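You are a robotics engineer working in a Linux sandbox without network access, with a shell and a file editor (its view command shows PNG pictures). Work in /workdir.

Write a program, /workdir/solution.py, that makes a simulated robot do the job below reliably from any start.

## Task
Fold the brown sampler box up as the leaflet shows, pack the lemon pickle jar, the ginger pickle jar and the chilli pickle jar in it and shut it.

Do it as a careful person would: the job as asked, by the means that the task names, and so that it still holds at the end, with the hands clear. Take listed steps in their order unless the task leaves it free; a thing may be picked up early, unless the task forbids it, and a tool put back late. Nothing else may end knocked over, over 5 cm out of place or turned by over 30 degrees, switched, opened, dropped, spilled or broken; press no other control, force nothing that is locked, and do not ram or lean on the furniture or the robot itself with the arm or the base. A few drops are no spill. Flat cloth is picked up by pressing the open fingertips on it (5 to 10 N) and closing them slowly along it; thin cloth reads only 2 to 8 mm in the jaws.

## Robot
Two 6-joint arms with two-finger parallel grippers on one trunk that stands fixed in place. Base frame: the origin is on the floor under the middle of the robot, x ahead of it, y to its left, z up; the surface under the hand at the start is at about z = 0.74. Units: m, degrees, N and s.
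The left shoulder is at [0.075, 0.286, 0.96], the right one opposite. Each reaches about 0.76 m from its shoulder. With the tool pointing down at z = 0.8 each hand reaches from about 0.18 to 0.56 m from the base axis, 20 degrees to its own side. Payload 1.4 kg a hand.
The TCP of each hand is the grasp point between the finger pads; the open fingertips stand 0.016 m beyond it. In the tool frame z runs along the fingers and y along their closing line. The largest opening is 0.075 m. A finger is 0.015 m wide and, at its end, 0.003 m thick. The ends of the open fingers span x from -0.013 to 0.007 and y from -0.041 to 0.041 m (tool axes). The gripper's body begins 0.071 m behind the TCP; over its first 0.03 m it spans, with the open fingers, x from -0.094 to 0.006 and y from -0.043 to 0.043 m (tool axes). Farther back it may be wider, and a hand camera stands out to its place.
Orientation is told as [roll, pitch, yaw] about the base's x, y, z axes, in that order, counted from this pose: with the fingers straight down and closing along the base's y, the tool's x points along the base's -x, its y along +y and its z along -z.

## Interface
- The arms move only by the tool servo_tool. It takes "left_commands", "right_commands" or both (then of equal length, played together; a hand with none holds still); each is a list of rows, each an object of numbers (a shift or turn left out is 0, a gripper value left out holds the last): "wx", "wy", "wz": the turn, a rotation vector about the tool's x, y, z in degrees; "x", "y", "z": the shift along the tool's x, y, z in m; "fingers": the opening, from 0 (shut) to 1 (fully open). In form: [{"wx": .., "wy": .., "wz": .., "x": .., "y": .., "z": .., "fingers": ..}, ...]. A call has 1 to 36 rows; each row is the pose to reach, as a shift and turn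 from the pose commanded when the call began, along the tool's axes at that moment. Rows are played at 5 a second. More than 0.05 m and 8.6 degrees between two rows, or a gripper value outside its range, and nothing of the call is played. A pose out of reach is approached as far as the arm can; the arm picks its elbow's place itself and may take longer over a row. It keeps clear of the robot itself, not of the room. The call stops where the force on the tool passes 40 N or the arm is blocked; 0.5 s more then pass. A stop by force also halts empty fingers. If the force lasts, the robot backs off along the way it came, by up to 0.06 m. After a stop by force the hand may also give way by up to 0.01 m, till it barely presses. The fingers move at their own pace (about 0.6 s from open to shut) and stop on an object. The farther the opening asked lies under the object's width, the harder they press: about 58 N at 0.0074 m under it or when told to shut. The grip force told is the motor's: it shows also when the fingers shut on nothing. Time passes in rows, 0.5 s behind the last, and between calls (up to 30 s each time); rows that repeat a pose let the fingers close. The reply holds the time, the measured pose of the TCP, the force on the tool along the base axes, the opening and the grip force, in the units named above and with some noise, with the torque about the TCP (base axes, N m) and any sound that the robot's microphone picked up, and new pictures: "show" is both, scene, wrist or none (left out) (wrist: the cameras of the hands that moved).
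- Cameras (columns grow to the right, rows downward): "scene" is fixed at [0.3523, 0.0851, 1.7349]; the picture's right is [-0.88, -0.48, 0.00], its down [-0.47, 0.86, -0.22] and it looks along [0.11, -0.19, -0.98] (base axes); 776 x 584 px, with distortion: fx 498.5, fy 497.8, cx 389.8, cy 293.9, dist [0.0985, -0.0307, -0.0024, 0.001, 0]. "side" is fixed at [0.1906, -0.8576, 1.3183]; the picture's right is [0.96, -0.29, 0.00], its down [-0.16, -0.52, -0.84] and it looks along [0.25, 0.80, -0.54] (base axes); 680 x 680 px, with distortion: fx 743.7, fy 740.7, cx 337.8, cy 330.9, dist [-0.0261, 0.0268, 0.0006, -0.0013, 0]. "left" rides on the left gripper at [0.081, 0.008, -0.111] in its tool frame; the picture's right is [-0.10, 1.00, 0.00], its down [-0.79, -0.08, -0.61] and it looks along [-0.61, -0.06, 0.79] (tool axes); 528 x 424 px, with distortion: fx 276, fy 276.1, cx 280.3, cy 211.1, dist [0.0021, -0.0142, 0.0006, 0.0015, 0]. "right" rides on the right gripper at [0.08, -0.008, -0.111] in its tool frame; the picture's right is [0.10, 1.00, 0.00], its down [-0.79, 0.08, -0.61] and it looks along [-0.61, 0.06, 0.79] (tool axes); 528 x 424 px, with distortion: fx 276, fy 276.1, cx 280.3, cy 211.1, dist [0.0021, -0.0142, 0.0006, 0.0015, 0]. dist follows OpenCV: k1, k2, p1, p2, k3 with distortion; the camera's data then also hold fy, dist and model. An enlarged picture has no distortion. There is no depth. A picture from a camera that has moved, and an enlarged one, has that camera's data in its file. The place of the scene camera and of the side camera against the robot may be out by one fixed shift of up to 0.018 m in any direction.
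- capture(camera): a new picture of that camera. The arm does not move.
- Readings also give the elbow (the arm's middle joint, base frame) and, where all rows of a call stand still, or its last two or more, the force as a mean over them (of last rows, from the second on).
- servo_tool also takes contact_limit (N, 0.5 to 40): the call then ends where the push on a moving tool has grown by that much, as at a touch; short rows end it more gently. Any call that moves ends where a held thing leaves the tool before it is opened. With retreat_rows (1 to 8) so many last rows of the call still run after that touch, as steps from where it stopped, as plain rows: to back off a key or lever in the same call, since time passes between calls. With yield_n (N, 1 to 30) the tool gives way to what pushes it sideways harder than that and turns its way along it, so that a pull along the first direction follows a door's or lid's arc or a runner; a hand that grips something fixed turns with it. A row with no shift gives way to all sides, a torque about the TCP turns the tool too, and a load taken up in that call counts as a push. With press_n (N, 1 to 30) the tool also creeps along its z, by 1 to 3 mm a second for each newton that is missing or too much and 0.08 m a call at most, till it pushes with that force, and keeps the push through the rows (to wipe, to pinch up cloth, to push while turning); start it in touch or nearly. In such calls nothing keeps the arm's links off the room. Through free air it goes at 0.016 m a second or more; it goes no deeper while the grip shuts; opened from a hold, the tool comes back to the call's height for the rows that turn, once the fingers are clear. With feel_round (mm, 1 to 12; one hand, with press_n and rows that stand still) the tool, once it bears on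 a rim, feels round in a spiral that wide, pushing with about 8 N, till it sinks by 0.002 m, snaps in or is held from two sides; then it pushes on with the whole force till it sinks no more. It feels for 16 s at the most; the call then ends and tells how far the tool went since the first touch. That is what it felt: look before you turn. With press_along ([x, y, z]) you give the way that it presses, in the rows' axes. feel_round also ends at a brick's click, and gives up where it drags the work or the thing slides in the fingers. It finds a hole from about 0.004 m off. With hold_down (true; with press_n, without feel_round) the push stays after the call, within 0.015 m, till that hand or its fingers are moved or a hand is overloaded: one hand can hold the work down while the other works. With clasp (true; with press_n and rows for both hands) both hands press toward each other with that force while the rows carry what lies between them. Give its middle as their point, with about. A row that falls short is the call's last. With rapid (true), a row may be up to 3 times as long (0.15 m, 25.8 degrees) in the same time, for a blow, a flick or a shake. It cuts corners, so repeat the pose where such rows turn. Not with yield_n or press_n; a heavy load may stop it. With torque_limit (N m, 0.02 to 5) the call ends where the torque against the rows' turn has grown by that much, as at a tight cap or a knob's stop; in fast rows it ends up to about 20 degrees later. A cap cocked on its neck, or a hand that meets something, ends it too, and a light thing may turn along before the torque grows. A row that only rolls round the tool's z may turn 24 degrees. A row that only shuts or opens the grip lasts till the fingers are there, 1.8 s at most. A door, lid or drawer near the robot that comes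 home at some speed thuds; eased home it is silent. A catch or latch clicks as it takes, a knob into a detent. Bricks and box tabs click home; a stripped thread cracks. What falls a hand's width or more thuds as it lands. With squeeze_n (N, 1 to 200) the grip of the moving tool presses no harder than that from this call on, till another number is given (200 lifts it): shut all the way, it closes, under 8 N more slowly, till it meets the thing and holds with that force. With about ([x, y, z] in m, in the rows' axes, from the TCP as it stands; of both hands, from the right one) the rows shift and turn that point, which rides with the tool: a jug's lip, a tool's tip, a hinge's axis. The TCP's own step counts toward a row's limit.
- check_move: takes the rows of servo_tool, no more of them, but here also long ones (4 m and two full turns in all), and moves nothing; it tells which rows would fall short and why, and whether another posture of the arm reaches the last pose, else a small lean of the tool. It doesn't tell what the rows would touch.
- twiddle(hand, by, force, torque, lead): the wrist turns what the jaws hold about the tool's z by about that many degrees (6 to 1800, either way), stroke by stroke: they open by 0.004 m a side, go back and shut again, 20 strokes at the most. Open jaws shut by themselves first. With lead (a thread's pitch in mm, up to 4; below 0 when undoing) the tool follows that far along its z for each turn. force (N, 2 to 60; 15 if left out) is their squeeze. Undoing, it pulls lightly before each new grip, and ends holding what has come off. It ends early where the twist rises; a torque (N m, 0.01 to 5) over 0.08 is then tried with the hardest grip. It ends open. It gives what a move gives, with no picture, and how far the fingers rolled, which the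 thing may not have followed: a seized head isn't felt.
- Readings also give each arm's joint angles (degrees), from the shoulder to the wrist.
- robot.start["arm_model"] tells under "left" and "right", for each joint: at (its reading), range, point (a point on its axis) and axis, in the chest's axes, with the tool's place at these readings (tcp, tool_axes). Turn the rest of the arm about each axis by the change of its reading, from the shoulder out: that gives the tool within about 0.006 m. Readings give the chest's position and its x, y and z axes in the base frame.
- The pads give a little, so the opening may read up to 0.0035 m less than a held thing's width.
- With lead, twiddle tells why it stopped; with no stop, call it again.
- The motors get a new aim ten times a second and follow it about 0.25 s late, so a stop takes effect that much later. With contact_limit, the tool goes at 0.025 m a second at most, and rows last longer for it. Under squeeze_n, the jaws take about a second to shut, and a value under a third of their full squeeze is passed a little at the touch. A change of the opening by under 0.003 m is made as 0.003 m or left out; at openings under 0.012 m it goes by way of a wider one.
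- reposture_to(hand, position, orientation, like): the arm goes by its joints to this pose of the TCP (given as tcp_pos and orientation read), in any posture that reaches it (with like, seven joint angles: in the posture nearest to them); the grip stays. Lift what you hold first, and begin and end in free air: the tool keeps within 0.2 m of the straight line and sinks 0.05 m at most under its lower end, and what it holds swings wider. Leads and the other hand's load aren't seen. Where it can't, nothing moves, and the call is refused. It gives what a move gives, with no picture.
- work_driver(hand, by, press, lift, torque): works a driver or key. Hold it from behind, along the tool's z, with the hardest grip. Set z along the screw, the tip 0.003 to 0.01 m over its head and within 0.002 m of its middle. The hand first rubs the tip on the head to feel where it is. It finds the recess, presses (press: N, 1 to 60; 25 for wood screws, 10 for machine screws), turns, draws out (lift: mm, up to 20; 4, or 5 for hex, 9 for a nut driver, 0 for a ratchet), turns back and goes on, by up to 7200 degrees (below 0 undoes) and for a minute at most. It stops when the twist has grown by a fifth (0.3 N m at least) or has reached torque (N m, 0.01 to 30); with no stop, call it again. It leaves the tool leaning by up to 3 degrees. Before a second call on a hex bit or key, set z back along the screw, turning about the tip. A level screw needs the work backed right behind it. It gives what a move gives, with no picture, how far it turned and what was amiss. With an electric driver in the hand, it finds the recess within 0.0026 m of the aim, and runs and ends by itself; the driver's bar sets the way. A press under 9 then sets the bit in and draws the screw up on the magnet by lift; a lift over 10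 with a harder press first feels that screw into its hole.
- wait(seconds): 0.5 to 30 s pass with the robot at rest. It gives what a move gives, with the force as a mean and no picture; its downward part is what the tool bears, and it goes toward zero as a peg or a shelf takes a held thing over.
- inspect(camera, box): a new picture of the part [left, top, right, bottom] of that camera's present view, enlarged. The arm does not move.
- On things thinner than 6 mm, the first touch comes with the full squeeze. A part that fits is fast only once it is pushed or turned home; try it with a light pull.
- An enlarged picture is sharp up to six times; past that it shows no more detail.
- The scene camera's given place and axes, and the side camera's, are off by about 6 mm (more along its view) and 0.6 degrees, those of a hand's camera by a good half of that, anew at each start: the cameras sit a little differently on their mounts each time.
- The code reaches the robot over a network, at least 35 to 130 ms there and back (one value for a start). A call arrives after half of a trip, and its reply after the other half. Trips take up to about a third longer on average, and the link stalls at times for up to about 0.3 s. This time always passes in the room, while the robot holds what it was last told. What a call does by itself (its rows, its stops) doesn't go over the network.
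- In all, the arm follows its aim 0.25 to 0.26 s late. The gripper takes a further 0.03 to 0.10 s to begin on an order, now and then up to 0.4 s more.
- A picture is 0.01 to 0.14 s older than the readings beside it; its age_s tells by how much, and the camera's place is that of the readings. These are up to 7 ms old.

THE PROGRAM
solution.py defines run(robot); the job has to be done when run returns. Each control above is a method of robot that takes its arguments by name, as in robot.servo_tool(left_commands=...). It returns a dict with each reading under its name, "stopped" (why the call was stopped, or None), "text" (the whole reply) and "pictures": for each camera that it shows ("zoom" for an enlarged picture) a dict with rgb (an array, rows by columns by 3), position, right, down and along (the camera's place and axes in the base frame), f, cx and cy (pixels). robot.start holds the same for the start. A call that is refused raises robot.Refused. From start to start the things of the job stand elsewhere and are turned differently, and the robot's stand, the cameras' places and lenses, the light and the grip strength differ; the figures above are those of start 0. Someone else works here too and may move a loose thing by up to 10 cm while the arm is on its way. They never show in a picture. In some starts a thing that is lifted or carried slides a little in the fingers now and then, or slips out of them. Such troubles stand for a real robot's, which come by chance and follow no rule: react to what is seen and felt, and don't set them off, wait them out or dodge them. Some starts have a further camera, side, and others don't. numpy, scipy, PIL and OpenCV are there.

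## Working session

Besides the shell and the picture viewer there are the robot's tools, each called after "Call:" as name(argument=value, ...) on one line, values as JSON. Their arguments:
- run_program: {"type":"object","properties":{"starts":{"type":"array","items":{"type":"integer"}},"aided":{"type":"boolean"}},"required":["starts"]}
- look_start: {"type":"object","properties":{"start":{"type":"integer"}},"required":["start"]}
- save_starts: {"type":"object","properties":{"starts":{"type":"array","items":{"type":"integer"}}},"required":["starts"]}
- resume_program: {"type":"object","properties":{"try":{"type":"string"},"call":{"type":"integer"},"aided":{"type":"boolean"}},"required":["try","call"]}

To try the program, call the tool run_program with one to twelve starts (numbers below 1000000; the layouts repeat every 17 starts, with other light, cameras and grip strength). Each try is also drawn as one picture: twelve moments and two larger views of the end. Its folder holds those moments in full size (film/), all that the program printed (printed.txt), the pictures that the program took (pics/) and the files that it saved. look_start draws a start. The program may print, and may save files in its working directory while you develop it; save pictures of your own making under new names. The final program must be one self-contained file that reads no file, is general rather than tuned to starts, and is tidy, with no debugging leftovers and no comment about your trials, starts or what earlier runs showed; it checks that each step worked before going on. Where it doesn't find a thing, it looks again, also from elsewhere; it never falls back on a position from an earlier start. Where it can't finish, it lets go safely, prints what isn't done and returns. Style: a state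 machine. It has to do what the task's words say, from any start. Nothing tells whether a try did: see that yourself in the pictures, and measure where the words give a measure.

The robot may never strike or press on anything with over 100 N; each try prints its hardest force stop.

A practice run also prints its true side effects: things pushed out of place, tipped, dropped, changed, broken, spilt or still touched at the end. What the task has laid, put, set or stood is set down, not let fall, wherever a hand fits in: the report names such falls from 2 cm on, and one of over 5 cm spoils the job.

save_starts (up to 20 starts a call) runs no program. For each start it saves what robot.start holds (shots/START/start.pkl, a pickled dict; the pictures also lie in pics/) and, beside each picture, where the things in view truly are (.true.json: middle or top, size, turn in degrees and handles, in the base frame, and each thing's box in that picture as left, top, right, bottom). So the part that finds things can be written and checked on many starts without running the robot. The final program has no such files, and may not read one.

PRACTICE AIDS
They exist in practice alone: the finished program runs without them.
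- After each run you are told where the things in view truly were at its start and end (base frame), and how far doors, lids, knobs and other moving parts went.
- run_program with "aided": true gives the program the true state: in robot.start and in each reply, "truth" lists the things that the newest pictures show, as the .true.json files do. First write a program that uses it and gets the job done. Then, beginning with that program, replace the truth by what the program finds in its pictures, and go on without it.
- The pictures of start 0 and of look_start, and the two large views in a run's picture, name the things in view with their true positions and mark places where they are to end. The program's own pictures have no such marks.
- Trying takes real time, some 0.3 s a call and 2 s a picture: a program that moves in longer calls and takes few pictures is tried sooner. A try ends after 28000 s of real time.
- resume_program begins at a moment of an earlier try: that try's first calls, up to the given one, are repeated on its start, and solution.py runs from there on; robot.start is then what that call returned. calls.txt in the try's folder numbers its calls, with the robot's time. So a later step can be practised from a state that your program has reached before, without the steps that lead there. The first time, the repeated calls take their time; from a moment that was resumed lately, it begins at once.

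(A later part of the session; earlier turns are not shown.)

```bash
cd /workdir && sed -n 175,604p src/m5_job.py
```

```text
        self.hold_down('left', 165, 20, 25)
        for s in SIDES:
            self.fold_ear('right', f'{SIDES[s]} back ear', lambda: self.back_ear_aims(s))
        self.lift_off('left')
        return self.front_ears

    def place_tray(self, place):
        """Brings the tray back to its place, should it have slid away."""
        if self.misplaced(place, 11):
            self.take_far_wall()
            self.carry('right', place)
            self.let_go('right')

    def front_ears(self):
        self.rest('left')
        self.take_far_wall()
        self.carry('right', FRONT_EAR_PLACE)
        self.press_far_wall(84, 12)
        self.fold_ear('left', 'near front ear', self.near_front_ear_aims)
        self.fold_ear('left', 'far front ear', self.far_front_ear_aims)
        self.press_far_wall(84, 0)
        return self.roll_front

    def fold_ear(self, hand, ear, aims):
        if ear not in self.done:
            self.approach(hand, lambda: aims()[0])
            self.go(hand, aims())
            self.tracker.loosen(2, **{ear.split()[0] + ' wall': 6})
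            require(self.measure(ear, (90, 75, 45, 10), *HANDS, 'scene') > LEAST[ear], f'the {ear} does not stay in')
            self.done.add(ear)

    def at_ear(self, s, end, along, inside, height=26, gap=0, lean=86, pitch=0, yaw=0, push=(0, 0)):
        """The inner fingertip, told from the hinge of an ear at the back (end -1) or the front (end 1)."""
        wall, crease, beyond = self.tracker.angle(SIDES[s] + ' wall'), self.side(s, end * 83.2), ALONG * -end
        inward, (c, n) = way(wall + 90), cs(pitch)
        tip = way(wall) * height + inward * inside + beyond * along
        aim = crease.aim(tip, -way(lean) * c - ALONG * n, rot(np.cross(beyond, inward), yaw) @ ALONG, gap, beyond * push[0] + inward * push[1], tip)
        return aim._replace(tip=aim.tip + aim.R[:, 1] * np.sign(aim.R[:, 1] @ crease.axes[:, 0]) * gap / 2000)

    def back_ear_aims(self, s):
        """One finger sweeps the ear round and squeezes it against the side wall, which the other finger backs.
        The hand leans away from the ear at first, so that it pushes low down and does not tip the wall over."""
        def sweep(angle, height=26):
            c, n = cs(angle)
            return self.at_ear(s, -1, 45 * c + 12 * ramp(angle, 50, 100), np.interp(angle, (70, 150), (45, 40)) * n - 5 * c, height,
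                               np.interp(angle, (20, 75, 100, 150), (0, 58, 57, 36)), np.interp(angle, (-20, 15, 30, 80), (82, 67, 67, 86)),
                               np.interp(angle, (20, 80), (10 - 10 * s, 28)), np.interp(angle, (10, 45, 60, 100), (22, 48, 48, 0)), np.array([-n, c]) * 2.5 * ramp(angle, 0, 60))

        def astride(along, inside, gap, pitch=28, height=24):
            return self.at_ear(s, -1, along, inside, height, gap, pitch=pitch)

        return [sweep(-20, 75), sweep(-20, 45)] + [sweep(angle) for angle in [-20] + steps(-20, 150, 10)] \
            + [astride(-30, 20, 32), astride(-41, 12, 24)] + [astride(-41, 4.5, 6)._replace(opening=0)] * 5 \
            + [astride(-41, 14, 26)] * 2 + [astride(-41, 14, 26, 25, 55), astride(-35, 14, 26, 15, 80)]

    def near_front_ear_aims(self):
        def sweep(angle, height=26):
            c, n = cs(angle)
            inside = 43 * n - 5 * c
            return self.at_ear(1, 1, 44 * c + 8 * ramp(angle, 0, 70), inside, height, max(0, inside + 12), np.interp(angle, (30, 110), (60, 86)),
                               10 - 6 * ramp(angle, 0, 70), 0, np.array([-n, c]) * 2.5 * ramp(angle, 0, 60))

        return [sweep(-20, 75), sweep(-20, 45)] + [sweep(angle) for angle in [-20] + steps(-20, 140, 10) + [140] * 4] \
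            + [self.at_ear(1, 1, -27, 30, height, 42, pitch=pitch) for height, pitch in ((26, 4), (50, 8), (75, 14))]

    def far_front_ear_aims(self):
        """The shut fingers draw the ear in and press it against its wall, which the other hand holds."""
        def sweep(angle, height=28):
            c, n = cs(angle)
            crease = self.front(-84 + 46 * n - 14 * max(c, 0) + 9 * ramp(angle, 100, 150))
            return crease.jaws((46 * c - 3.3, 0, height), 75, 0, np.interp(angle, (0, 90, 140), (32, 26, 33)), np.array([-n, c, 0]) * 3 * ramp(angle, 0, 60))

        return [sweep(-15, 80), sweep(-15, 50)] + [sweep(angle) for angle in [-15] + steps(-15, 165, 10) + [165] * 4 + steps(165, 115)] + [sweep(115, 85)]

    # ---- front wall

    def get_under_front(self):
        """Sets the near wall upright; then the right hand lifts the tray so that the left fingers get under the front wall."""
        def beside(angle, up=0):
            return self.side(1, 45).jaws(way(angle) * 38 + way(angle - 90) * 5 + UP * up, np.interp(angle, (40, 86), (72, 83)), 0)

        def low(u, z):
            return self.front(25).jaws((u - 86.5, 0, z - HALF), 47, 0, 18)

        self.approach('left', lambda: beside(40, 45))
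        self.go('left', [beside(40)] + [beside(angle) for angle in steps(40, 96) + [96] * 3 + steps(96, 55, 3)] + [beside(40), beside(40, 45)])
        self.tracker.expect('near wall', 73, 4)
        self.approach('left', lambda: low(205, 70))
        grip = self.arms['right'].pose
        self.go('right', [raised(grip, 26)._replace(R=rot(self.tracker.box.axes[:, 1], -6) @ grip.R)], pace=0.25)
        self.go('left', [low(212, 40), low(210, 11), low(168, 9)])
        self.go('right', [raised(grip, 12)], pace=0.3)

    def roll_front(self):
        """One left finger raises the front wall and rolls the inner wall over the ears; the other backs the front wall.
        The inner wall is rocked on the way, which lets an ear that it has caught creep back into its place."""
        def behind(front, roll, closing=0):
            """The inner finger behind the inner wall, with the front wall at one angle and the roll at another."""
            radius = 23 + 10 * max(ramp(front, 55, 90), ramp(roll, 22, 60)) + 8 * ramp(roll, 130, 155)
            tip = way(front) * 49.1 + way(front + roll / 2) * 6.9 + way(front + roll) * radius + way(front + roll - 90) * 3
            lean, gap = np.interp(closing, (90, 135, 158), (60, 85, 91)), np.interp(closing, (90, 135, 158), (60, 41, 28))
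            return self.front(25).finger(tip, lean - 13 * ramp(roll, 22, 10), gap * ramp(roll, 22, 72), pitch=16)

        self.take_far_wall()
        self.carry('right', ROLL_PLACE)
        front, roll = self.tracker.angle('front'), min(90, self.tracker.angle('top') + self.tracker.angle('inner'))
        if front < 20:
            self.get_under_front()
            front, roll = 5, 10
        else:
            entry = behind(front - 8, roll - 12)
            self.travel('left', withdrawn(entry, 60))
            self.go('left', [entry])
        self.press_far_wall(76, 15)
        self.go('left', [behind(a, max(roll, 10 + a * 0.13)) for a in steps(front, 90, 7)])
        self.press_far_wall(88, 15)
        self.go('left', [behind(90, a) for a in steps(max(roll, 22), 90) + [100, 112, 112, 100, 88, 88] * 4])
        self.go('left', [behind(90, a, a) for a in steps(84, 152, 6)])
        for _ in range(3):
            if self.arms['left'].width > 10.8:
                self.go('left', [behind(90, 158, 158)] * 3 + [self.on_roll(25, z, opening, 16, lean) for z, opening, lean in ((10, 18, 90), (11, 10, 88))]
                        + [self.on_roll(25, 12, 0, 16, 87)] * 4)
        require(7.5 < self.arms['left'].width < 11.5, 'the front wall does not roll shut')
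        self.pinching.add('left')
        for name, angle in (('front', 90), ('top', 64), ('inner', 116), ('near wall', 89), ('far wall', 89), ('near front ear', 90), ('far front ear', 90)):
            self.tracker.expect(name, angle, 2)
        self.locate('left')
        self.go('left', [self.on_roll(25, 20, 13, 16)] * 2)
        for newtons in (8, 8, 8, 12, 18):
            self.go('left', [self.on_roll(42, 20, 13, 35)] * 2, squeeze_n=200)
            for squeeze in (200, newtons):
                self.go('left', [self.on_roll(42, 20, 0, 35)] * 5, squeeze_n=squeeze)
            if self.arms['left'].width < 9.6 and self.arms['left'].grip < newtons + 6:
                break
        self.press_far_wall(88, 0)
        self.let_go('right')
        return self.lock_front

    def on_top(self, u, v, z, newtons=0, lean=(0, 0.1)):
        return self.tracker.box.aim((u, v, z), (*lean, -1), (-1, 0, 0), 0, -UP * newtons)

    def lock_front(self):
        """The left hand keeps the roll together while the right fingertips press its tabs into the slots."""
        def on_top(z, newtons=0):
            return self.on_top(81.5, -48, z, newtons)

        self.approach('right', lambda: on_top(85))
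        self.rig.heard = ''
        self.go('right', [on_top(z) for z in (66, 60, 56)] + [on_top(53, n) for n in (4, 8, 12)])
        for newtons in (18, 23, 27, 29, 31, 31, 33, 33):
            if 'click' not in self.rig.heard:
                self.go('right', [on_top(52, newtons - 2), on_top(52, newtons)])
                self.rig.wait(2)
        self.go('right', [on_top(55), on_top(100)])
        require('click' in self.rig.heard, 'the tabs did not click into their slots')
        self.done.add('front wall')
        for name, angle in (('front', 89.5), ('top', 77), ('inner', 102), ('near wall', 89), ('far wall', 89), ('near front ear', 90), ('far front ear', 90)):
            self.tracker.lock(name, angle)
        self.rest('right')
        self.let_go('left')
        return self.back_wall

    # ---- back wall, wings and flap

    def prepare_tipping(self):
        """Sets up the function that tips the tray, which the left hand holds, about a line across it: it gives the
        tray's frame and the hand's aim. The tray slides on the table meanwhile, so that the hand stays within reach."""
        box, aim_for = self.tracker.box, self.grip_on_box('left')

        def tipped(angle, hinge):
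            c, s = cs(angle)
            axes, edge = box.axes @ rot(ALONG, -angle), box.point((hinge + (83 - hinge) * (1 - c) + 30 * s, 0, 0))
            tray = Frame(edge - axes[:, 0] * hinge / 1000, axes)
            return tray, aim_for(tray)._replace(at=edge - box.axes[:, 0] * 0.049)
        self.tipped = tipped

    def level_tray(self):
        """Lays the tray flat again, if the left hand holds it tipped."""
        if self.tipped:
            tipped, self.tipped = self.tipped, None
            tray, flat = tipped(0, 0)
            angle = -rotvec(self.arms['left'].pose.R @ flat.R.T) @ tray.axes[:, 1] / RAD
            if abs(angle) > 4:
                self.go('left', [tipped(a, 88 if angle < 0 else -86.5)[1] for a in steps(angle, 0, 5)])

    def back_wall(self):
        """Tips the tray up onto its back wall, which lies on the table."""
        self.take_front_wall()
        self.carry('left', TIP_PLACE)
        self.prepare_tipping()
        course = [(a, 6 * ramp(a, 0, 25)) for a in steps(0, 89, 5) + [89] * 6] + [(a, 2 * ramp(a, 40, 89)) for a in steps(89, 0, 6)]
        self.go('left', [self.tipped(angle, -86.5)[1]._replace(force=-UP * newtons) for angle, newtons in course])
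        self.level_tray()
        require(self.arms['left'].width > 7, 'the box slipped out of the jaws')
        self.tracker.loosen(4)
        require(self.measure('back', (35, 18, 0), 'scene', 'left') > 6, 'the back wall does not stay bent')
        self.done.add('back wall')
        return self.crease_lid

    def on_flap(self, lid, v, lean, opening, out=0):
        """The jaws astride the flap of a lid in this frame, leaning at an angle to the table."""
        slope = math.degrees(math.atan2(-lid.axes[2, 0], lid.axes[2, 2]))
        return withdrawn(lid.crease((-298.4, v, 0), (-1, 0, 0), ALONG).astride(lean - slope, opening, 18, 25), out)

    def crease_lid(self):
        """The left hand offers the flap to the right one, which bends the lid over while it keeps the back wall down."""
        def offered(opening, out=0):
            return self.on_flap(self.tracker.panel('lid'), -20, self.slope() + self.tracker.angle('flap') + 25 + out / 4, opening, out)

        self.take_front_wall()
        self.carry('left', LID_PLACE)
        self.prepare_tipping()
        tipped, flat = self.tipped, self.tracker.box
        self.go('left', [tipped(angle, 88)[1] for angle in steps(0, -25, 5)])
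        try:
            self.tracker.box = tipped(-25, 88)[0]
            self.tracker.loosen(3, back=8, lid=4)
            self.approach('right', lambda: offered(70, 45), 'scene')
            self.go('right', [offered(70), offered(40), offered(12)])
            self.pinch('right', offered(0), 1, 4.5, 'the flap')
        finally:
            self.tracker.box = flat
        start = -25, self.tracker.angle('back'), self.tracker.angle('lid')
        course = [*np.linspace(start, (0, 15, 70), 7), *np.linspace((0, 15, 70), (15, 0, 114), 7), *[(15, 0, 114)] * 6,
                  *np.linspace((15, 0, 114), (0, 32, 56), 7)]
        ways = {'left': [], 'right': []}
        for angle, back, lid in course:
            tray, aim = tipped(angle, 88 if angle < 0 else -135.4)
            ways['left'].append(aim)
            ways['right'].append(self.on_flap(self.tracker.panel('lid', tray, back=back, lid=lid), -20, back + lid - angle, 0))
        self.rig.move(ways)
        last = ways['right'][-1]._replace(opening=30)
        self.go('right', [last] * 2 + [withdrawn(last, 45)])
        self.level_tray()
        self.tracker.expect('back', 28, 12)
        self.tracker.loosen(3, flap=4)
        require(self.measure('lid', (58, 35, 5), 'scene', 'right', 'left') > 30, 'the lid does not stay bent')
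        self.done.add('lid crease')
        return self.wings

    def lid(self, slope=None):
        """The frame of the lid as it stands, or as it would stand if it were pushed to this slope."""
        back, lid = self.tracker.angle('back'), self.tracker.angle('lid')
        change = 0 if slope is None else slope - back - lid
        return self.tracker.panel('lid', back=back + 0.25 * change, lid=lid + 0.75 * change)

    def wings(self):
        self.take_front_wall()
        self.carry('left', WING_PLACE)
        for s in SIDES:
            wing = SIDES[s] + ' wing'
            if self.tracker.angle(wing) < 50:
                self.bend_wing(s)
            for _ in range(3):
                if wing not in self.done:
                    self.squeeze_wing(s)
            require(wing in self.done, f'the {wing} does not stay in')
        return self.flap

    def bend_wing(self, s):
        wing = SIDES[s] + ' wing'

        def on_wing(angle, opening, slope=70, out=0):
            tip = self.lid(slope).crease((-257, s * 77, 0), (0, s, 0), (-1, 0, 0)).point(way(angle) * 20)
            crease = self.lid(70).crease((-257, s * 77, 0), (0, s, 0), (-1, 0, 0))
            return withdrawn(crease.aim(np.zeros(3), -ALONG, -way(angle), opening)._replace(tip=tip), out)

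        self.tracker.loosen(1, back=2, lid=4)
        self.approach('right', lambda: on_wing(self.tracker.angle(wing), 60, self.slope(), 70), 'scene')
        angle, slope = self.tracker.angle(wing), self.slope()
        self.go('right', [on_wing(angle, 60, slope)] + [on_wing(angle, 60 - 45 * k, slope + (70 - slope) * k) for k in (0.3, 0.6, 1)])
        self.pinch('right', on_wing(angle, 0), 1, 4.5, f'the {wing}')
        self.go('right', [on_wing(a, 0) for a in steps(angle, 138) + [138] * 2 + steps(138, 75)] + [on_wing(75, 16)] * 2 + [on_wing(75, 25, out=70)])
        self.tracker.expect(wing, 72, 8)
        self.tracker.loosen(2, back=5, lid=7)
        self.locate('scene', 'right')
        require(self.tracker.angle(wing) > 50, f'the {wing} does not stay bent')

    def squeeze_wing(self, s):
        """One finger stays behind the lid while the other sweeps the wing over and squeezes it flat against the lid."""
        wing = SIDES[s] + ' wing'

        def astride(v, inner, outer, newtons=0, out=0):
            aim = self.lid(min(self.slope(), 78)).aim((0, 0, 0), (1, 0, 0), (0, -s, 0), inner - outer, (0, -s * newtons, 0))
            return aim._replace(tip=self.lid().point((-253 - out, s * v, (inner + outer) / 2)))

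        self.approach('right', lambda: astride(112, 33, -20, out=80))
        self.go('right', [astride(112, 33, -20)])
        self.go('right', [astride(*step) for step in ((90, 33, -20, 1), (78, 33, -16, 3), (66, 30, -12, 3.5), (56, 26, -8, 3.5),
                                                     (50, 19, -5, 3), (45, 13, -3, 2), (40, 11, -3, 2))], pace=0.25)
        self.go('right', [astride(40, 4.5, -1.5)._replace(opening=0)] * 8)
        flat = 2 < self.arms['right'].width < 9
        self.go('right', [astride(56, 15, -10), astride(80, 30, -15), astride(104, 30, -15), astride(104, 30, -15, out=90)])
        self.tracker.expect(wing, 91 if flat else 80, 4)
        self.tracker.loosen(2, back=3, lid=5)
        self.locate('scene', 'right')
        if flat and self.tracker.angle(wing) > LEAST[wing]:
            self.done.add(wing)

    def flap(self):
        def on_flap(slope, lean, opening, out=0):
            return self.on_flap(self.lid(slope), 25, lean, opening, out)

        def standing(opening, out=0):
            return on_flap(self.slope(), self.slope() + self.tracker.angle('flap') - 8, opening, out)

        self.take_front_wall()
        self.rest('right')
        self.carry('left', SHUT_PLACE)
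        if 'flap' not in self.done:
            self.approach('right', lambda: standing(70, 55))
            self.go('right', [standing(70), standing(40), standing(12)])
            lean = 68 + self.tracker.angle('flap')
            self.pinch('right', on_flap(68, lean, 0), 1, 4.5, 'the flap')
            self.go('right', [on_flap(*at, 0) for at in np.linspace((68, lean), (22, 160), 12)])
            require(self.arms['right'].width > 1, 'the flap slipped out of the jaws')
            self.go('right', [on_flap(*at, 0) for at in np.linspace((22, 160), (54, 123), 6)] + [on_flap(54, 123, 20)] * 2 + [on_flap(54, 123, 30, 60)])
            self.tracker.expect('flap', 66, 2)
            self.tracker.loosen(2, back=5, lid=9)
            self.locate('scene', 'right')
            self.rest('right')
            self.done.add('flap')
        self.let_go('left')
        return self.pack

    # ---- jars and lid

    def place_box(self):
        """Brings the box back to where it is packed and shut, should it have been moved."""
        self.rest_both()
        self.locate('scene')
        if self.misplaced(SHUT_PLACE, 18):
            self.take_front_wall()
            self.carry('left', SHUT_PLACE)
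            self.let_go('left')
            self.rest('left')

    def pack(self):
        """Packs the jar that is easiest to reach, or brings one closer. One that has dropped into the box is set anew."""
        self.place_box()
        self.find_jars([jar for jar in LIDS if jar not in self.done])
        if self.fallen:
            return self.clear_table
        outside = [jar for jar in LIDS if not self.packed(jar) or jar in self.upset and self.grasps(jar)]
        self.stowed = {jar: self.tracker.box.local(self.tracker.jar(jar)) for jar in LIDS if jar not in outside}
        self.done = self.done - set(LIDS) | set(self.stowed)
        if not outside:
            return self.lower_lid
        pocket = max(POCKETS, key=lambda pocket: min([50] + [np.linalg.norm(other - pocket) for other in self.stowed.values()]))
        targets = [(self.tracker.box.point(pocket), self.tracker.heading - 90 + yaw) for yaw in (10, 0)]
        moves = [(least < 0, move.grip, jar, move) for jar in outside for least in (2, -5) if (move := self.plan_move(jar, targets, least))]
        if not moves:
            self.shift_jar(max(outside, key=lambda jar: self.grasps(jar)[:1]), self.swept(SHUT_PLACE))
        elif self.pick(*(chosen := min(moves, key=lambda move: move[:2])[2:])):
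            self.set_down(*chosen, pocket)
        return self.pack

    def at_back(self, u, z, lean=16, newtons=0, pitch=8):
        """The right hand behind the box, wide open, told by its lower fingertip."""
        crease = self.tracker.box.crease((-86.5, 0, HALF), (-1, 0, 0), ALONG)
        return crease.finger(np.array([-86.5 - u, 0, z - HALF]), lean, -75, pitch=pitch, force=unit([-1, 0, -0.3]) * newtons)

    def at_front(self, u, z, lean=50, gap=0, force=None):
        """The left hand before the box, told by its upper fingertip."""
        return self.front().finger(np.array([u - 86.5, 0, z - HALF]), lean, gap, pitch=22, force=force)

    def lower_lid(self):
        """One right finger raises the back wall and the other brings the lid down, until the wings are in the tray.
        The left fingers keep the box from sliding away."""
        self.approach('left', lambda: self.at_front(125, 80))
        self.go('left', [self.at_front(115, 44), self.at_front(87, 44)], pace=0.5)
        self.tracker.loosen(1)
        low = ramp(self.slope(), 72, 46)
        self.approach('right', lambda: self.at_back(-210 - 80 * low, 25 + 15 * low, 26 + 9 * low, 0, 8 + 7 * low))
        self.go('right', [self.at_back(-210, 25, 26), self.at_back(-180, 11, 19)]
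                + [self.at_back(u, z) for u, z in ((-160, 11), (-140, 11), (-122, 11), (-119, 19), (-116, 27))])
        push = ((-112, 31, 2), (-108, 33, 3), (-104, 34, 4), (-100, 34, 5), (-96, 34, 6), (-92, 34, 7), (-88, 34, 7), (-88, 34, 7))
        self.rig.move({'left': [self.at_front(87, 44, force=np.array([-n, 0, 0])) for _, _, n in push],
                       'right': [self.at_back(u, z, 16, n) for u, z, n in push]})
        self.go('right', [self.at_back(-88, 34, lean, 6) for lean in steps(16, 56, 5)])
        self.go('left', [self.at_front(u, 44) for u in (92, 100, 125)] + [self.at_front(135, 60)])
        self.tracker.loosen(6, flap=4)
        self.locate('left', 'scene', spread=2, guesses=[dict(back=back, lid=lid) for back, lid in ((86, 69), (72, 65), (58, 58))])
        require(self.slope() > 148 and min(self.tracker.angle(SIDES[s] + ' wing') for s in SIDES) > 75, 'the wings did not go in')
        return self.tuck_flap

    def tuck_flap(self):
        """The left hand straddles the lid's front edge: one finger holds the flap in while the other presses the lid down."""
        def astride(gape, flap, clear=0, lower=None):
            edge = (-86.5, 0, HALF) + way(180 - back) * 48.9 + way(gape) * 163
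            upper = edge - way(gape) * 22 + way(gape + 90) * (HALF + clear)
            u, _, z = upper - (lower or edge + way(gape - flap) * 21 + way(gape - flap + 90) * (HALF + clear))
            return self.at_front(upper[0], upper[2], math.degrees(math.atan2(-u, z)), math.hypot(u, z))

        back, gape, flap = self.tracker.angle('back'), 180 - self.slope(), self.tracker.angle('flap')
        self.go('left', [self.at_front(135, 90), withdrawn(astride(gape, flap, 12), 45), astride(gape, flap, 12), astride(gape, flap, 3)]
                + [astride(*angles) for angles in np.linspace((gape, flap), (20, 118), 8)] + [astride(angle, 118) for angle in (20, 18, 16, 14, 12, 12)])
        self.go('left', [astride(gape, 90, 0, (u, 0, z)) for gape, u, z in ((11.5, 76, 67), (11, 86, 70), (10, 100, 69), (8, 110, 62), (5, 112, 54), (2, 112, 46), (0, 112, 41))])
        self.rig.move({'left': [astride(10, 90, 0, (112, 0, 68)), self.at_front(115, 120, 60, 60)],
                       'right': [withdrawn(self.arms['right'].pose, millimetres) for millimetres in (20, 80)]})
        self.tracker.loosen(6)
        self.look_at_lid()
        require(self.slope() > 168, 'the flap did not go in')
        self.done.add('flap in the tray')
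        return self.press_lid

    def look_at_lid(self):
        self.locate('left', 'scene', spread=3, guesses=[dict(back=back, lid=lid, flap=flap) for back, lid, flap in (
            (87, 93, 88), (87, 85, 90), (86, 74, 72), (65, 62, 70), (45, 55, 70))])

    def press_lid(self):
        """Presses the lid and the front wall's top home."""
        def on_top(u, z, newtons=0):
            return self.on_top(u, 0, z, newtons, (0.3, -0.15))

        self.rest('left')
        self.approach('right', lambda: on_top(62, 110))
        for u, newtons in ((60, 10), (82, 24), (80.5, 29)):
            self.go('right', [on_top(u, z) for z in (80, 70, 62, 57)] + [on_top(u, 54, newtons * k) for k in (0.3, 0.6) + (1,) * 10] + [on_top(u, 80)])
        self.rest('right')
        return self.inspect

    def inspect(self):
        self.travel('left', self.at_front(115, 120, 60, 60))
        self.tracker.loosen(3)
        self.look_at_lid()
        require(self.slope() > 175, 'the lid does not stay shut')
        self.done.add('shut lid')
        self.rest('left')
        return None
```

```bash
cd /workdir && cat src/m6_run.py src/dev.py; cat t45.py; cat off2.py; cat t63.py; cat br.py
```

```text
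    # ---- the machine

    def free_hand(self, hand):
        """Lets go of whatever the hand holds, without dropping it, and draws the hand back."""
        arm = self.arms[hand]
        if self.picked and arm.grip > 30 and 38 < arm.width < 47 and np.linalg.norm(arm.pose.tip - self.picked[0]) > 0.01:
            home = Aim(*self.picked)
            with contextlib.suppress(Trouble):
                self.go(hand, [raised(arm.pose, 68 + (home.tip - arm.pose.tip)[2] * 1000)] + [raised(home, z) for z in (68, 12, 5, 1, -1)], pace=0.5)
        pose = arm.pose._replace(opening=min(arm.width + 14, 75) if arm.width > 1 else 0)
        if not self.resting(hand):
            for aims in ([pose] * 3, [withdrawn(pose, 30)], [raised(withdrawn(pose, 30), 50)]):
                with contextlib.suppress(Trouble):
                    self.go(hand, aims, squeeze_n=200)
        self.pinching.discard(hand)

    def free_hands(self):
        self.free_hand('right')
        with contextlib.suppress(Trouble):
            self.level_tray()
        self.free_hand('left')
        for hand in ('right', 'left', 'right'):
            with contextlib.suppress(Trouble):
                self.rest(hand)

    def recover(self):
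        """With the hands clear, looks at how things stand, and strikes off what has come undone."""
        self.free_hands()
        if not self.found:
            return self.survey
        tracker = self.tracker
        tracker.loosen(10, **{name: 4 if name in self.done & {'flap', 'near wing', 'far wing'} else 10 for name in NAMES[1:] if tracker.angle(name) > 10})
        if self.done.issuperset(LIDS):
            self.travel('left', self.at_front(115, 120, 60, 60))
            self.look_at_lid()
            self.done.discard('flap in the tray')
            if self.slope() > 168:
                self.done.add('flap in the tray')
                return self.press_lid
        else:
            self.look_round()
        self.done -= {name for name, least in LEAST.items() if tracker.angle(name) < least - 8 and ('ear' not in name or tracker.angle('front') < 20)}
        return self.clear_table

    def look_round(self):
        """Finds the box again, with the fixed camera and with each hand above it, and sees whether a fold has come undone."""
        guesses = [{}]
        if 'front wall' not in self.done:
            guesses += [{name: angle} for name in self.done if 'ear' in name.split() for angle in (90, 55, 10)]
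        if 'front wall' not in self.done and 'far front ear' in self.done:
            guesses += [dict(front=a, top=b / 2, inner=b / 2) for a, b in ((2, 2), (25, 15), (48, 50), (50, 95), (88, 95), (88, 170))]
        self.locate('scene', guesses=guesses)
        for hand in HANDS:
            tip = self.tracker.box.point((40, 0, 160))
            tip[:2] = np.clip(tip[:2], (0.34, -0.07), (0.42, 0.05))
            with contextlib.suppress(Trouble):
                self.travel(hand, Aim(tip, facing(self.arms[hand].radial(tip), 15), 75))
            self.locate(hand, 'scene', guesses=guesses)
            self.rest(hand)

    def work(self, state):
        """Runs the states. After a step that went wrong it recovers and goes on with the first step that is not done."""
        visits = collections.Counter()
        while state and max(self.failures.values(), default=0) < 5:
            visits[state.__name__] += 1
            try:
                require(visits[state.__name__] < 25, 'no headway')
                state = state()
            except Trouble as trouble:
                print(f'{state.__name__}: {trouble}')
                self.failures[state.__name__] += 1
                state = self.recover
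        if state:
            self.free_hands()
            print('Not done:', ', '.join(part + ' jar' * (part in LIDS) for _, parts in STEPS for part in parts if part not in self.done))
        else:
            print('The box is folded, packed and shut.')


def run(robot):
    job = Job(robot)
    job.work(job.survey)


# ================================================================ development harness
import builtins, pickle, glob, os, time as _time, traceback, inspect as _ins
np.set_printoptions(precision=0, suppress=True, linewidth=200)
_log, _trace = open('log.txt', 'w'), open('trace.txt', 'w')
def print(*a): builtins.print(*a, file=_log, flush=True)
TRUE = {'front wall': 'front', 'wall top': 'top', 'inner wall': 'inner', 'back wall': 'back', 'lid': 'lid', 'lid flap': 'flap'}
for _a, _b in (('left', 'far'), ('right', 'near')):
    TRUE.update({_a + ' side': _b + ' wall', _a + ' front ear': _b + ' front ear', _a + ' back ear': _b + ' back ear', _a + ' lid wing': _b + ' wing'})
def short(n): return ''.join(w[0] for w in n.split()[:-1]).upper() + n.split()[-1][:3 if ' ' not in n else 2]
class Proxy:
    def __init__(s, robot): s.robot, s.start, s.n, s.last, s.truth, s.Refused = robot, robot.start, 0, robot.start, {}, robot.Refused
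    def __getattr__(s, name):
        def call(**k):
            r = getattr(s.robot, name)(**k); s.n += 1
            if 'time' in r: s.last = r
            if name in ('capture', 'inspect') and 'truth' in r: s.truth = {t['name']: t for t in r['truth']}
            odd = [l for l in r['text'].split('\n') if not l.startswith(('left_', 'right_', 'chest', 'time', 'head pan', 'left joints', 'right joints', 'stops so far'))]
            if name != 'servo_tool': odd = [l for l in odd if 'heard' in l or 'stopped' in l]
            if odd: print('   !', where(), ' | '.join(odd).replace('out of reach, approached as far as the arm can', 'OOR').replace('; the commanded pose is now the measured one', '').replace(' (the readings are from after the stop)', '')[:200])
            return r
        return call
def where():
    f = _ins.currentframe(); out = []
    while f:
        if hasattr(Job, f.f_code.co_name) and f.f_code.co_name not in ('go', 'look', 'locate', 'work', 'see_jars', 'explain', 'measure', 'look_at_lid'): out.append('%s:%d' % (f.f_code.co_name, f.f_lineno))
        f = f.f_back
    return out[0].split(':')[0] + '<' + out[1] if len(out) > 1 and hasattr(Hands, out[0].split(':')[0]) else out[0] if out else ''
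class D: troubles = 0; job = None; k = 0; state = ''; quiet = False
def overlay(view, fit, text):
    tr, p = D.job.tracker, view.picture; im = p.rgb[:, :, ::-1].copy(); eye = tr.eye(view)
    panel, flat = tr.outline.visible(tr.x[6:20], tr.box.local(eye.origin))[:2]; Rs, ts = unfold(tr.x[6:20])
    X = eye.local(tr.box.point(np.einsum('nij,nj->ni', Rs[panel], flat) + ts[panel])) / 1000
    for uv in np.clip(p.pixels(X[X[:, 2] > .03]), -99, 9999): cv2.circle(im, (int(uv[0] * 4), int(uv[1] * 4)), 4, (0, 255, 0) if fit else (0, 0, 255), -1, cv2.LINE_AA, 2)
    im = cv2.resize(im, (528, int(im.shape[0] * 528 / im.shape[1])), interpolation=cv2.INTER_AREA)[:424]
    cv2.putText(im, text, (3, 36), 0, .6, (0, 255, 255), 1, cv2.LINE_AA); cv2.imwrite('a%03d.png' % D.k, im); D.k += 1
def compare():
    tr, T = D.job.tracker, D.job.rig.robot.truth; out = ''
    for n, m in TRUE.items():
        t = T.get('brown sampler box ' + n)
        if t and (abs(t['now'] - D.seen.get(m, (0, 0))[0]) > 2 or abs(tr.angle(m) - t['now'] - D.seen.get(m, (0, 0))[1]) > 2.5):
            out += ' %s=%.0f%+.0f' % (short(m), t['now'], tr.angle(m) - t['now']); D.seen[m] = t['now'], tr.angle(m) - t['now']
    b = T.get('brown sampler box')
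    if b:
        e = np.r_[(tr.x[:2] - b['centre'][:2]) * 1000, tr.heading - b['yaw'] + 90]; at = np.r_[np.array(b['centre'][:2]) * 1000, b['yaw'] - 90, b['tilt']]
        if np.abs(at - D.seen.get('at', 0)).max() > 2.5: out += ' box(%.0f %.0f %.0f t%.0f)' % tuple(at); D.seen['at'] = at
        if np.abs(e - D.seen.get('e', 0)).max() > 2: out += ' err(%.0f %.0f %.1f)' % tuple(e); D.seen['e'] = e
    return out
D.seen = {}; Tracker.SOURCE['side'] = slice(20, 26)
_observe, _move = Tracker.observe, Rig.move
def observe(tr, view):
    fit = _observe(tr, view); text = where()
    if text.startswith('search') or D.quiet: return fit
    s = 'NONE' if fit is None else 's%.2f z%.0f' % (np.average(fit['support'], weights=fit['weight']), fit['surprise']); c = compare()
    if c or fit is None or fit['surprise'] > 20 or D.state in WATCH: print('  a%d %s %s %s%s' % (D.k, view.camera[0].upper(), text, s, c))
    overlay(view, fit, text); return fit
def move(rig, ways, *a, **k):
    try: _move(rig, ways, *a, **k)
    finally:
        B = rig.tracker.box
        for h in ways:
            arm = rig.arms[h]
            builtins.print('%d %s %s tip%s F%s |%.0f| w%.1f g%.0f' % (rig.robot.n, where(), h[0], B.local(arm.pose.tip), arm.force @ B.axes, np.linalg.norm(arm.force), arm.width, arm.grip), file=_trace, flush=True)
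        if D.state in WATCH and not where().startswith('travel'):
            B = rig.tracker.box
            for h in ways:
                arm = rig.arms[h]; extra = ''
                if WATCH[D.state]:
                    cam = WATCH[D.state] if WATCH[D.state] != 'hand' else h; extra = 'a%d' % D.k
                    x, P, post = rig.tracker.x.copy(), rig.tracker.P.copy(), dict(rig.tracker.posture)
                    overlay(rig.view(cam, None if cam == 'side' else B.point((-40, 0, 30)), .2), None, where()); extra += compare()
                    rig.tracker.x, rig.tracker.P, rig.tracker.posture = x, P, post
                print('    %s %s tip%s F%s w%.1f g%.0f %s' % (where(), h[0], B.local(arm.pose.tip), arm.force @ B.axes, arm.width, arm.grip, extra))
_locate, _explain = Hands.locate, Hands.explain
def explain(job, views, slide, *a):
    r = _explain(job, views, slide, *a); D.tried.append('%d:%.1f/%.2f' % (slide, *r[:2])); return r
def locate(job, *cameras, guesses=({},), **k):
    tr = job.tracker; views = {c: job.view(c) for c in cameras}; crease = list(guesses[0])
    job.view, D.quiet, D.tried, ok = (lambda c: views.get(c) or Hands.view(job, c)), True, [], None
    try: _locate(job, *cameras, guesses=guesses, **k); ok = True
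    finally:
        D.quiet = False; job.__dict__.pop('view', 0); c = compare(); text = where()
        if c or len(D.tried) > 1 or crease or D.state in WATCH:
            print('  a%d %s %s %s%s%s' % (D.k, ''.join(c[0].upper() for c in cameras), text, ' '.join(D.tried), ''.join(' [%s %.0f]' % (short(n), tr.angle(n)) for n in crease), c))
        for v in views.values(): overlay(v, ok, text)
D.tried = []
Tracker.observe, Rig.move, Hands.locate, Hands.explain = observe, move, locate, explain
def run(robot):
    proxy = Proxy(robot)
    if robot.start['time'] > .5:
        num = os.getcwd().split('start')[-1]; best = None
        for f in sorted(glob.glob('/workdir/runs/*_start%s/snap*.pkl' % num)):
            n, state, last, blob = pickle.load(open(f, 'rb'))
            d = abs(last['time'] - robot.start['time']) * .002 + sum(np.linalg.norm(np.array(last[h + '_tcp_pos']) - robot.start[h + '_tcp_pos']) for h in HANDS)
            if state != 'exp' and (best is None or d <= best[0]): best = d, f, n, state, blob
        print('resumed', round(best[0], 4), best[1]); proxy.n, state = best[2:4]
        job = Job.__new__(Job); job.rig = Rig.__new__(Rig); job.tracker = Tracker(); blob = pickle.loads(best[4])
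        job.tipped = job.picked = None; job.stowed = {}; job.fallen = {}; job.upset = set(); job.failures = collections.Counter(); job.__dict__.update(blob['job']); job.tracker.__dict__.update(blob['tracker']); job.rig.__dict__.update(blob['rig'])
        job.rig.robot, job.rig.tracker = proxy, job.tracker; job.arms = job.rig.arms = {}
        for h, d in blob['arms'].items():
            arm = job.arms[h] = Arm.__new__(Arm); arm.__dict__.update(d); arm.tracker = job.tracker
            arm.chain = Chain.__new__(Chain); arm.chain.__dict__.update(d['chain'])
            if not hasattr(arm, 'joints'): arm.read(robot.start); arm.stopped = True; arm.chain.limits = arm.chain.limits + np.array([1, -1]) * RAD; arm.chain.limits[2, 0] = Chain.ELBOW_STRAIGHT * RAD
        for arm in job.arms.values(): arm.chain.limits[2, 0] = Chain.ELBOW_STRAIGHT * RAD
        state = FROM or {'shut': 'lower_lid'}.get(state, state)
    else: job, state = Job(proxy), 'survey'
    D.job = job
    def wrapped(name):
        method = getattr(job, name)
        def state():
            D.state = name
            blob = dict(job={k: v for k, v in job.__dict__.items() if k not in ('rig', 'tracker', 'arms') and not callable(v)},
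                        tracker={k: v for k, v in job.tracker.__dict__.items() if k != 'outline'},
                        rig={k: v for k, v in job.rig.__dict__.items() if k not in ('robot', 'tracker', 'arms')},
                        arms={h: {k: (v.__dict__ if k == 'chain' else v) for k, v in a.__dict__.items() if k != 'tracker'} for h, a in job.arms.items()})
            pickle.dump((proxy.n, name, {k: v for k, v in proxy.last.items() if k != 'pictures'}, pickle.dumps(blob)), open('snap%03d.pkl' % proxy.n, 'wb'))
            print('== %s call %d t%.0f cpu%.0f' % (name, proxy.n, proxy.last['time'], _time.process_time()))
            if name == 'clear_table' and not D.seen.get('leaf'): D.seen['leaf'] = 1; print('   ! leaflet', job.tracker.leaflet and np.array(job.tracker.leaflet) * (1000, 1000, 1))
            if name == STOP: raise SystemExit
            try: return method()
            except Trouble as t:
                tb = [f for f in traceback.extract_tb(t.__traceback__) if hasattr(Job, f.name)]
                print('TROUBLE', t, [(f.name, f.lineno) for f in tb])
                post = dict(job.tracker.posture), job.tracker.state
                for cam in ('scene', 'left', 'right'): overlay(job.rig.view(cam, job.tracker.box.point((0, 0, 30)), .3), None, 'TROUBLE')
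                job.tracker.posture, job.tracker.state = post; print('  a%d-%d %s' % (D.k - 3, D.k - 1, compare())); D.troubles += 1
                if D.troubles > RECOVER * 3: raise SystemExit
                raise
        state.__name__ = name
        return state
    for name in STATES: setattr(job, name, wrapped(name))
    try: job.work(getattr(job, state))
    except SystemExit: pass
    except Exception: print(traceback.format_exc()[-900:])
    print('END call %d t%.0f cpu%.0f' % (proxy.n, proxy.last['time'], _time.process_time()))
STATES = 'survey clear_table pull_blank side_walls claw_wall pinch_wall bend_wall back_ears front_ears roll_front lock_front back_wall crease_lid wings flap pack lower_lid tuck_flap press_lid inspect recover'.split()
WATCH, STOP, FROM, RECOVER = {}, None, None, True
exec(open('off2.py').read())
lay=pickle.load(open('lay.pkl','rb'))
for i in range(17):
    L=lay[i]; mk(L['box']); jars=L['jars']
    J=list(jars.items()) if isinstance(jars,dict) else list(zip(LIDS,jars))
    job.found=set(LIDS)
    for (k,p),n in zip(J,LIDS): tr.put_jar(n,np.array(p),1)
    job.depth=max([0.70]+[tr.jar(j)[:2].sum()+.035 for j in LIDS])
    job.done=set(); tr.leaflet=pickle.load(open('leaf.pkl','rb'))[i]
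    g=[(job.grasps(j)[:1] or [None])[0] for j in LIDS]
    wy=job.jars_near(job.swept(CLAW_PLACE,EAR_PLACE,ROLL_PLACE),0.031)
    job.found=set(LIDS)-set(wy)
    nxt=job.side_walls().__name__
    print(i,np.round(L['box'],2).tolist(),nxt,job.hook,wy,[None if x is None else (round(x[0]),x[1][0],x[2][0],x[3]) for x in g])
for h in HANDS: print(h,chk(h,[REST[h]]))
import pickle,sys,glob,json
exec(''.join(open('/workdir/src/'+f).read()+'\n\n' for f in ('m0_geo.py','m1_box.py','m2_see.py','m3_rig.py','m4_hands.py','m5_job.py')))
np.set_printoptions(precision=0,suppress=True,linewidth=200)
class Fake:
    def __init__(s,i): s.start=pickle.load(open(f'/workdir/shots/{i}/start.pkl','rb'))
job=Job(Fake(0)); tr=job.tracker
def park(h,aim=None):
    a=job.arms[h]; aim=aim or REST[h]; a.q=a.solve(aim)[0]; a.reading=a.command=(aim.tip,aim.R)
    if aim.opening is not None: a.width=aim.opening
def mk(place,**ang):
    tr.put(*place,1)
    for k,v in ang.items(): tr.expect(k.replace('_',' '),v,1)
def chk(h,aims,show=False):
    a=job.arms[h]; q=None; Q=[]; M=[]; W=[]; w=0
    for aim in aims:
        if aim.tip is None: continue
        q,m0,(t,R)=a.solve(aim,q); w=w if aim.opening is None else aim.opening
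        q,m=a.chain.inverse(t,R,q); Q.append(q); M.append(min(m,m0)); W.append(w)
    P=job.planner(h,max(W)); G={k:round(g.min()*1000) for k,g in P.gaps(np.array(Q)).items()}
    if show:
        for q,m,w in zip(Q,M,W): print('  ',np.degrees(q),round(m),{k:round(g[0]*1000) for k,g in job.planner(h,w).gaps(q[None]).items() if g[0]<.025})
    k=int(np.argmin(M))
    return round(M[k]),G,np.degrees(Q[k])
def brief(r): return 'm%d '%r[0]+(str(r[2]) if r[0]<6 else '')+' '.join('%s%d'%(k[:2],v) for k,v in r[1].items() if v<15 and k not in('card','table'))
for h in HANDS: park(h)
def load(f):
    n,state,last,blob=pickle.load(open(f,'rb')); blob=pickle.loads(blob)
    job.__dict__.update(blob['job']); tr.__dict__.update(blob['tracker'])
    for h,d in blob['arms'].items():
        a=job.arms[h]; c=a.chain; a.__dict__.update(d); a.chain=c; lim=c.limits; c.__dict__.update(d['chain']); c.limits=lim
job.arms['left'].stopped=False
_B=np.array([[2,19,-114,11],[-75,16,-88,45],[22,18,-158,22],[92,0,-137,23],[-2,26,-75,32.]]); _B=np.vstack([_B,_B*[1,-1,1,1]])/1000
def body(aim):
    C=aim.tip+_B[:,:3]@aim.R.T; d=np.maximum([-.1,-.43,.807]-C,C-[.15,.43,.852]); return round((np.linalg.norm(np.maximum(d,0),axis=1)+np.minimum(d.max(1),0)-_B[:,3]).min()*1000)
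from off2 import *
for n in (18,31,41,50,52,59,64,85,96,101,129,198,274):
    load('runs/117_start186/snap%03d.pkl'%n); f=lambda v:' '.join('%4.1f'%a for a in v)
    print('%3d'%n,'S',f(tr.x[20:23]),'R',f(tr.x[53:56]),'|',f(tr.x[56:59]),'|',f(tr.x[59:62]),'|',f(tr.x[68:74]),'| L',f(tr.x[26:29]),'|',f(tr.x[32:35]))
import os
print('final |x| max per run (j456 R, j456 L, base R, base L)')
for d in sorted(glob.glob('runs/11[3457]_start*')):
    s=sorted(glob.glob(d+'/snap*.pkl'))
    if len(s)>8:
        load(s[-1]); print(d[5:],' '.join('%4.1f'%a for a in np.r_[tr.x[59:62],tr.x[32:35]]*1.9),'|%.1f %.1f %.1f'%tuple(np.abs(tr.x[k:k+3]).max() for k in (53,26,20)),end=' ;  ' if int(d[-1])%2 else '\n')
import sys,glob,re,time
n=sys.argv[1] if len(sys.argv)>1 else sorted(glob.glob('/workdir/runs/*'))[-1].split('/')[-1][:3]; ctx=int(sys.argv[2]) if len(sys.argv)>2 else 2
AB=dict(survey='su',clear_table='ct',side_walls='',pull_blank='PULL',claw_wall='c',pinch_wall='p',bend_wall='b',back_ears='be',front_ears='fe',roll_front='ro',lock_front='lo',back_wall='bw',crease_lid='cl',wings='wi',flap='fl',pack='pa',lower_lid='ll',tuck_flap='tf',press_lid='pl',inspect='in',recover='REC')
for d in sorted(glob.glob('/workdir/runs/%s_*'%n)):
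    try: L=open(d+'/log.txt').read().split('\n')
    except OSError: print(d,'no log'); continue
    st=int(d.split('start')[1]); S=[]
    for l in L:
        m=re.match(r'== (\w+) call (\d+)',l)
        if m and AB.get(m[1],m[1]): S.append(AB.get(m[1],m[1])+(m[2] if m[1] not in('claw_wall','pinch_wall') else ''))
    print('##',d.split('/')[-1],'L%d'%(st%17),' '.join(S),[l for l in L if l.startswith('END')])
    show=set()
    for i,l in enumerate(L):
        if l.startswith('TROUBLE'): show|=set(range(i-ctx,i+2))
        if l.startswith(('   !','Trace','The box','Not done',' File','  File')) and 'heard: click' not in l or 'Error' in l: show.add(i)
    for i in sorted(show):
        if 0<=i<len(L) and not L[i].startswith('=='): print(L[i][:210])
print(time.strftime('%H:%M'))
```

```bash
cd /workdir && head -40 runs/117_start186/log.txt | cut -c1-200; head -30 runs/117_start186/calls.txt | cut -c1-150; ls runs/117_start186/pics | head -30; cat t27.py; cat lp.py
```

```text
== survey call 0 t0 cpu1
  a0 S survey:1619 s0.77 z0 box(338 -38 52 t0) err(5 -2 0.7)
  a1 R survey:1626 NONE
  a2 R survey:1626 NONE
  a3 L survey:1626 s0.74 z2 err(2 1 0.9)
== clear_table call 18 t44 cpu10
   ! leaflet [ 544. -236.  -54.]
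  a5 S find_jars<clear_table:1636 s0.78 z0 err(2 3 0.5)
  a8 L release_jar<set_down:1485 NONE
== clear_table call 30 t64 cpu14
== side_walls call 31 t64 cpu15
== claw_wall call 31 t64 cpu15
  a10 SR approach<claw_wall:1710 0:13.7/0.68 err(-2 7 0.1)
  a12 R claw_wall:1726 0:0.0/0.00 15:4.6/0.63 [Fwa 20] Fwa=20+0 box(346 -55 57 t0) err(-4 7 -0.6)
== claw_wall call 41 t86 cpu19
  a13 R approach<claw_wall:1710 0:4.1/0.65 15:4.3/0.66
  a14 R claw_wall:1726 0:2.3/0.74 [Fwa 38] Fwa=42-4 box(351 -64 61 t0) err(-2 13 -2.0)
== claw_wall call 50 t109 cpu21
== pinch_wall call 52 t111 cpu21
  a16 R pinch_wall:1737 0:2.7/0.59 15:2.7/0.59 Fwa=86+3 err(-5 7 -0.4)
  a17 SR carry<pinch_wall:1738 0:18.7/0.71 Fwa=84+2 box(395 -114 47 t0) err(-2 1 -0.3)
== bend_wall call 59 t120 cpu23
  a19 RS bend_wall:1753 0:19.6/0.65 15:19.7/0.61 [Fwa 77] Fwa=85-8 FFea=-7+7 FBea=-7+7 box(405 -116 48 t0)
== side_walls call 64 t142 cpu29
== claw_wall call 64 t142 cpu30
  a23 R claw_wall:1726 0:3.5/0.72 [Nwa 24] Nwa=22+1 box(404 -119 49 t0)
== claw_wall call 74 t176 cpu34
  a25 R claw_wall:1726 0:4.6/0.74 [Nwa 37] Fwa=84-5 Nwa=38-2 box(400 -118 49 t0)
== claw_wall call 83 t199 cpu36
== pinch_wall call 85 t201 cpu37
  a27 SR pinch_wall:1737 0:14.5/0.77 Nwa=85-4 box(406 -121 49 t0)
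  a30 SR carry<pinch_wall:1738 0:18.0/0.82 Fwa=84-8 Nwa=80-2 box(416 -73 54 t0) err(-6 7 0.6)
  a32 SR carry<pinch_wall:1738 0:19.5/0.50 15:19.6/0.50 Nwa=75-3 err(-7 10 0.7)
== bend_wall call 96 t217 cpu44
  a34 RS bend_wall:1753 0:25.5/0.77 [Nwa 79] Nwa=84-5 box(415 -77 54 t0)
== side_walls call 101 t241 cpu47
== back_ears call 101 t241 cpu47
  a37 SR carry<place_tray:1772 0:17.3/0.63 15:17.3/0.63 Fwa=79-5 box(415 -67 55 t0)
  a39 L approach<hold_down:1259 0:5.5/0.69 Nwa=84-0
  a40 R approach<fold_ear:1787 0:4.5/0.61 15:4.6/0.61 err(-9 12 0.1)
1 1.6 s servo_tool
2 4.6 s servo_tool
3 4.7 s capture
4 9.3 s capture
5 14.4 s servo_tool
6 14.4 s capture
7 18.2 s servo_tool
8 18.3 s capture
9 23.3 s servo_tool
10 27.6 s servo_tool
11 27.6 s capture
12 31.8 s servo_tool
13 31.9 s capture
14 34.9 s servo_tool
15 35.0 s capture
16 38.8 s servo_tool
17 38.9 s capture
18 43.5 s servo_tool
19 43.6 s capture
20 47.4 s servo_tool
21 47.5 s capture
22 49.7 s servo_tool
23 49.8 s capture
24 51.8 s servo_tool
25 53.5 s servo_tool
26 57.6 s servo_tool
27 59.4 s servo_tool
28 61.6 s servo_tool
29 61.7 s capture
30 64.2 s servo_tool
000_left.json
000_left.png
000_right.json
000_right.png
000_scene.json
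000_scene.png
000_side.json
000_side.png
003_scene.json
003_scene.png
004_scene.json
004_scene.png
007_right.json
007_right.png
009_right.json
009_right.png
013_left.json
013_left.png
016_left.json
016_left.png
018_scene.json
018_scene.png
020_left.json
020_left.png
023_scene.json
023_scene.png
025_left.json
025_left.png
028_left.json
028_left.png
exec(open('off2.py').read())
from PIL import Image
import os
lay=pickle.load(open('lay.pkl','rb'))
def pics():
    for d in sorted(glob.glob('runs/*_start*')):
        no=int(d.split('/')[1][:3]); st=int(d.split('start')[1])
        if no<75 or not os.path.exists(d+'/snap000.pkl'): continue
        for f in sorted(glob.glob(d+'/pics/*.png')):
            n=int(os.path.basename(f)[:3]); cam=f[:-4].split('_')[-1]
            if n<=16 and cam in('left','right','scene'): yield f,st,cam
    for i in range(17):
        for cam in('left','right','scene'): yield f'shots/{i}/pics/000_{cam}.png',i,cam
def loadpic(f):
    j=json.load(open(f[:-4]+'.json')); j['rgb']=np.array(Image.open(f).convert('RGB')); p=Picture(j); return p,Frame(p.position,p.axes)
if __name__=='__main__':
    print(lay[0]['jars']); S=collections.defaultdict(list); miss=[]; false=[]; n=0
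    for f,st,cam in pics():
        p,eye=loadpic(f); J=lay[st%17]['jars']
        for jar in LIDS:
            true=np.r_[(J[jar] if isinstance(J,dict) else J[list(LIDS).index(jar)])[:2],LID_HEIGHT]; X=eye.local(true)/1000; uv=p.pixels(X); r=spot_lid(p,eye,jar); n+=1
            if r is not None and np.linalg.norm(r[0][:2]-true[:2])<.02+.12*X[2]:
                uv=p.pixels(eye.local(r[0])/1000).round().astype(int); 
                if (uv>3).all(): S[jar].append(np.r_[p.rgb[uv[1]-2:uv[1]+3,uv[0]-2:uv[0]+3].reshape(-1,3).mean(0),r[1]*100])
            elif r is not None: false.append((f,jar,r[0].round(2).tolist(),round(r[1],2)))
            elif X[2]>0 and 25<uv[0]<p.rgb.shape[1]-25 and 25<uv[1]<(p.rgb.shape[0]-25 if cam=='scene' else 190): miss.append((f,jar,uv))
    for jar,s in S.items():
        s=np.array(s); print(jar,len(s),'r-b',np.percentile(s[:,0]-s[:,2],[0,2,10,50,100]),'fit',np.percentile(s[:,3],[0,2,10,50]))
    print(n,len(miss),len(false)); [print(x) for x in false]
    T=[]
    for f,jar,uv in miss[:60]:
        p,_=loadpic(f); t=cv2.getRectSubPix(p.rgb[:,:,::-1].copy(),(130,130),tuple(map(float,uv))); cv2.putText(t,f.split('/')[1][:3]+'/'+f.split('/')[1].split('start')[-1]+' '+os.path.basename(f)[1:5]+jar[0],(1,10),0,.35,(0,255,255)); T.append(t)
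    T+=[T[0]*0]*(-len(T)%12); cv2.imwrite('v/a.png',np.vstack([np.hstack(T[i:i+12]) for i in range(0,len(T),12)]))
exec(open('/workdir/off2.py').read())
from PIL import Image
lay=pickle.load(open('/workdir/lay.pkl','rb'))
def loadpic(f):
    j=json.load(open(f[:-4]+'.json')); j['rgb']=np.array(Image.open(f).convert('RGB')); p=Picture(j); return p,Frame(p.position,p.axes)
class F2(Fake):
    Refused=KeyError
    def capture(s,camera): return dict(text='',pictures=s.start['pictures'])
def viewof(i,cam='scene'):
    j=Job(F2(i)); v=j.rig.view(cam); return v.picture,j.tracker.eye(v)
```

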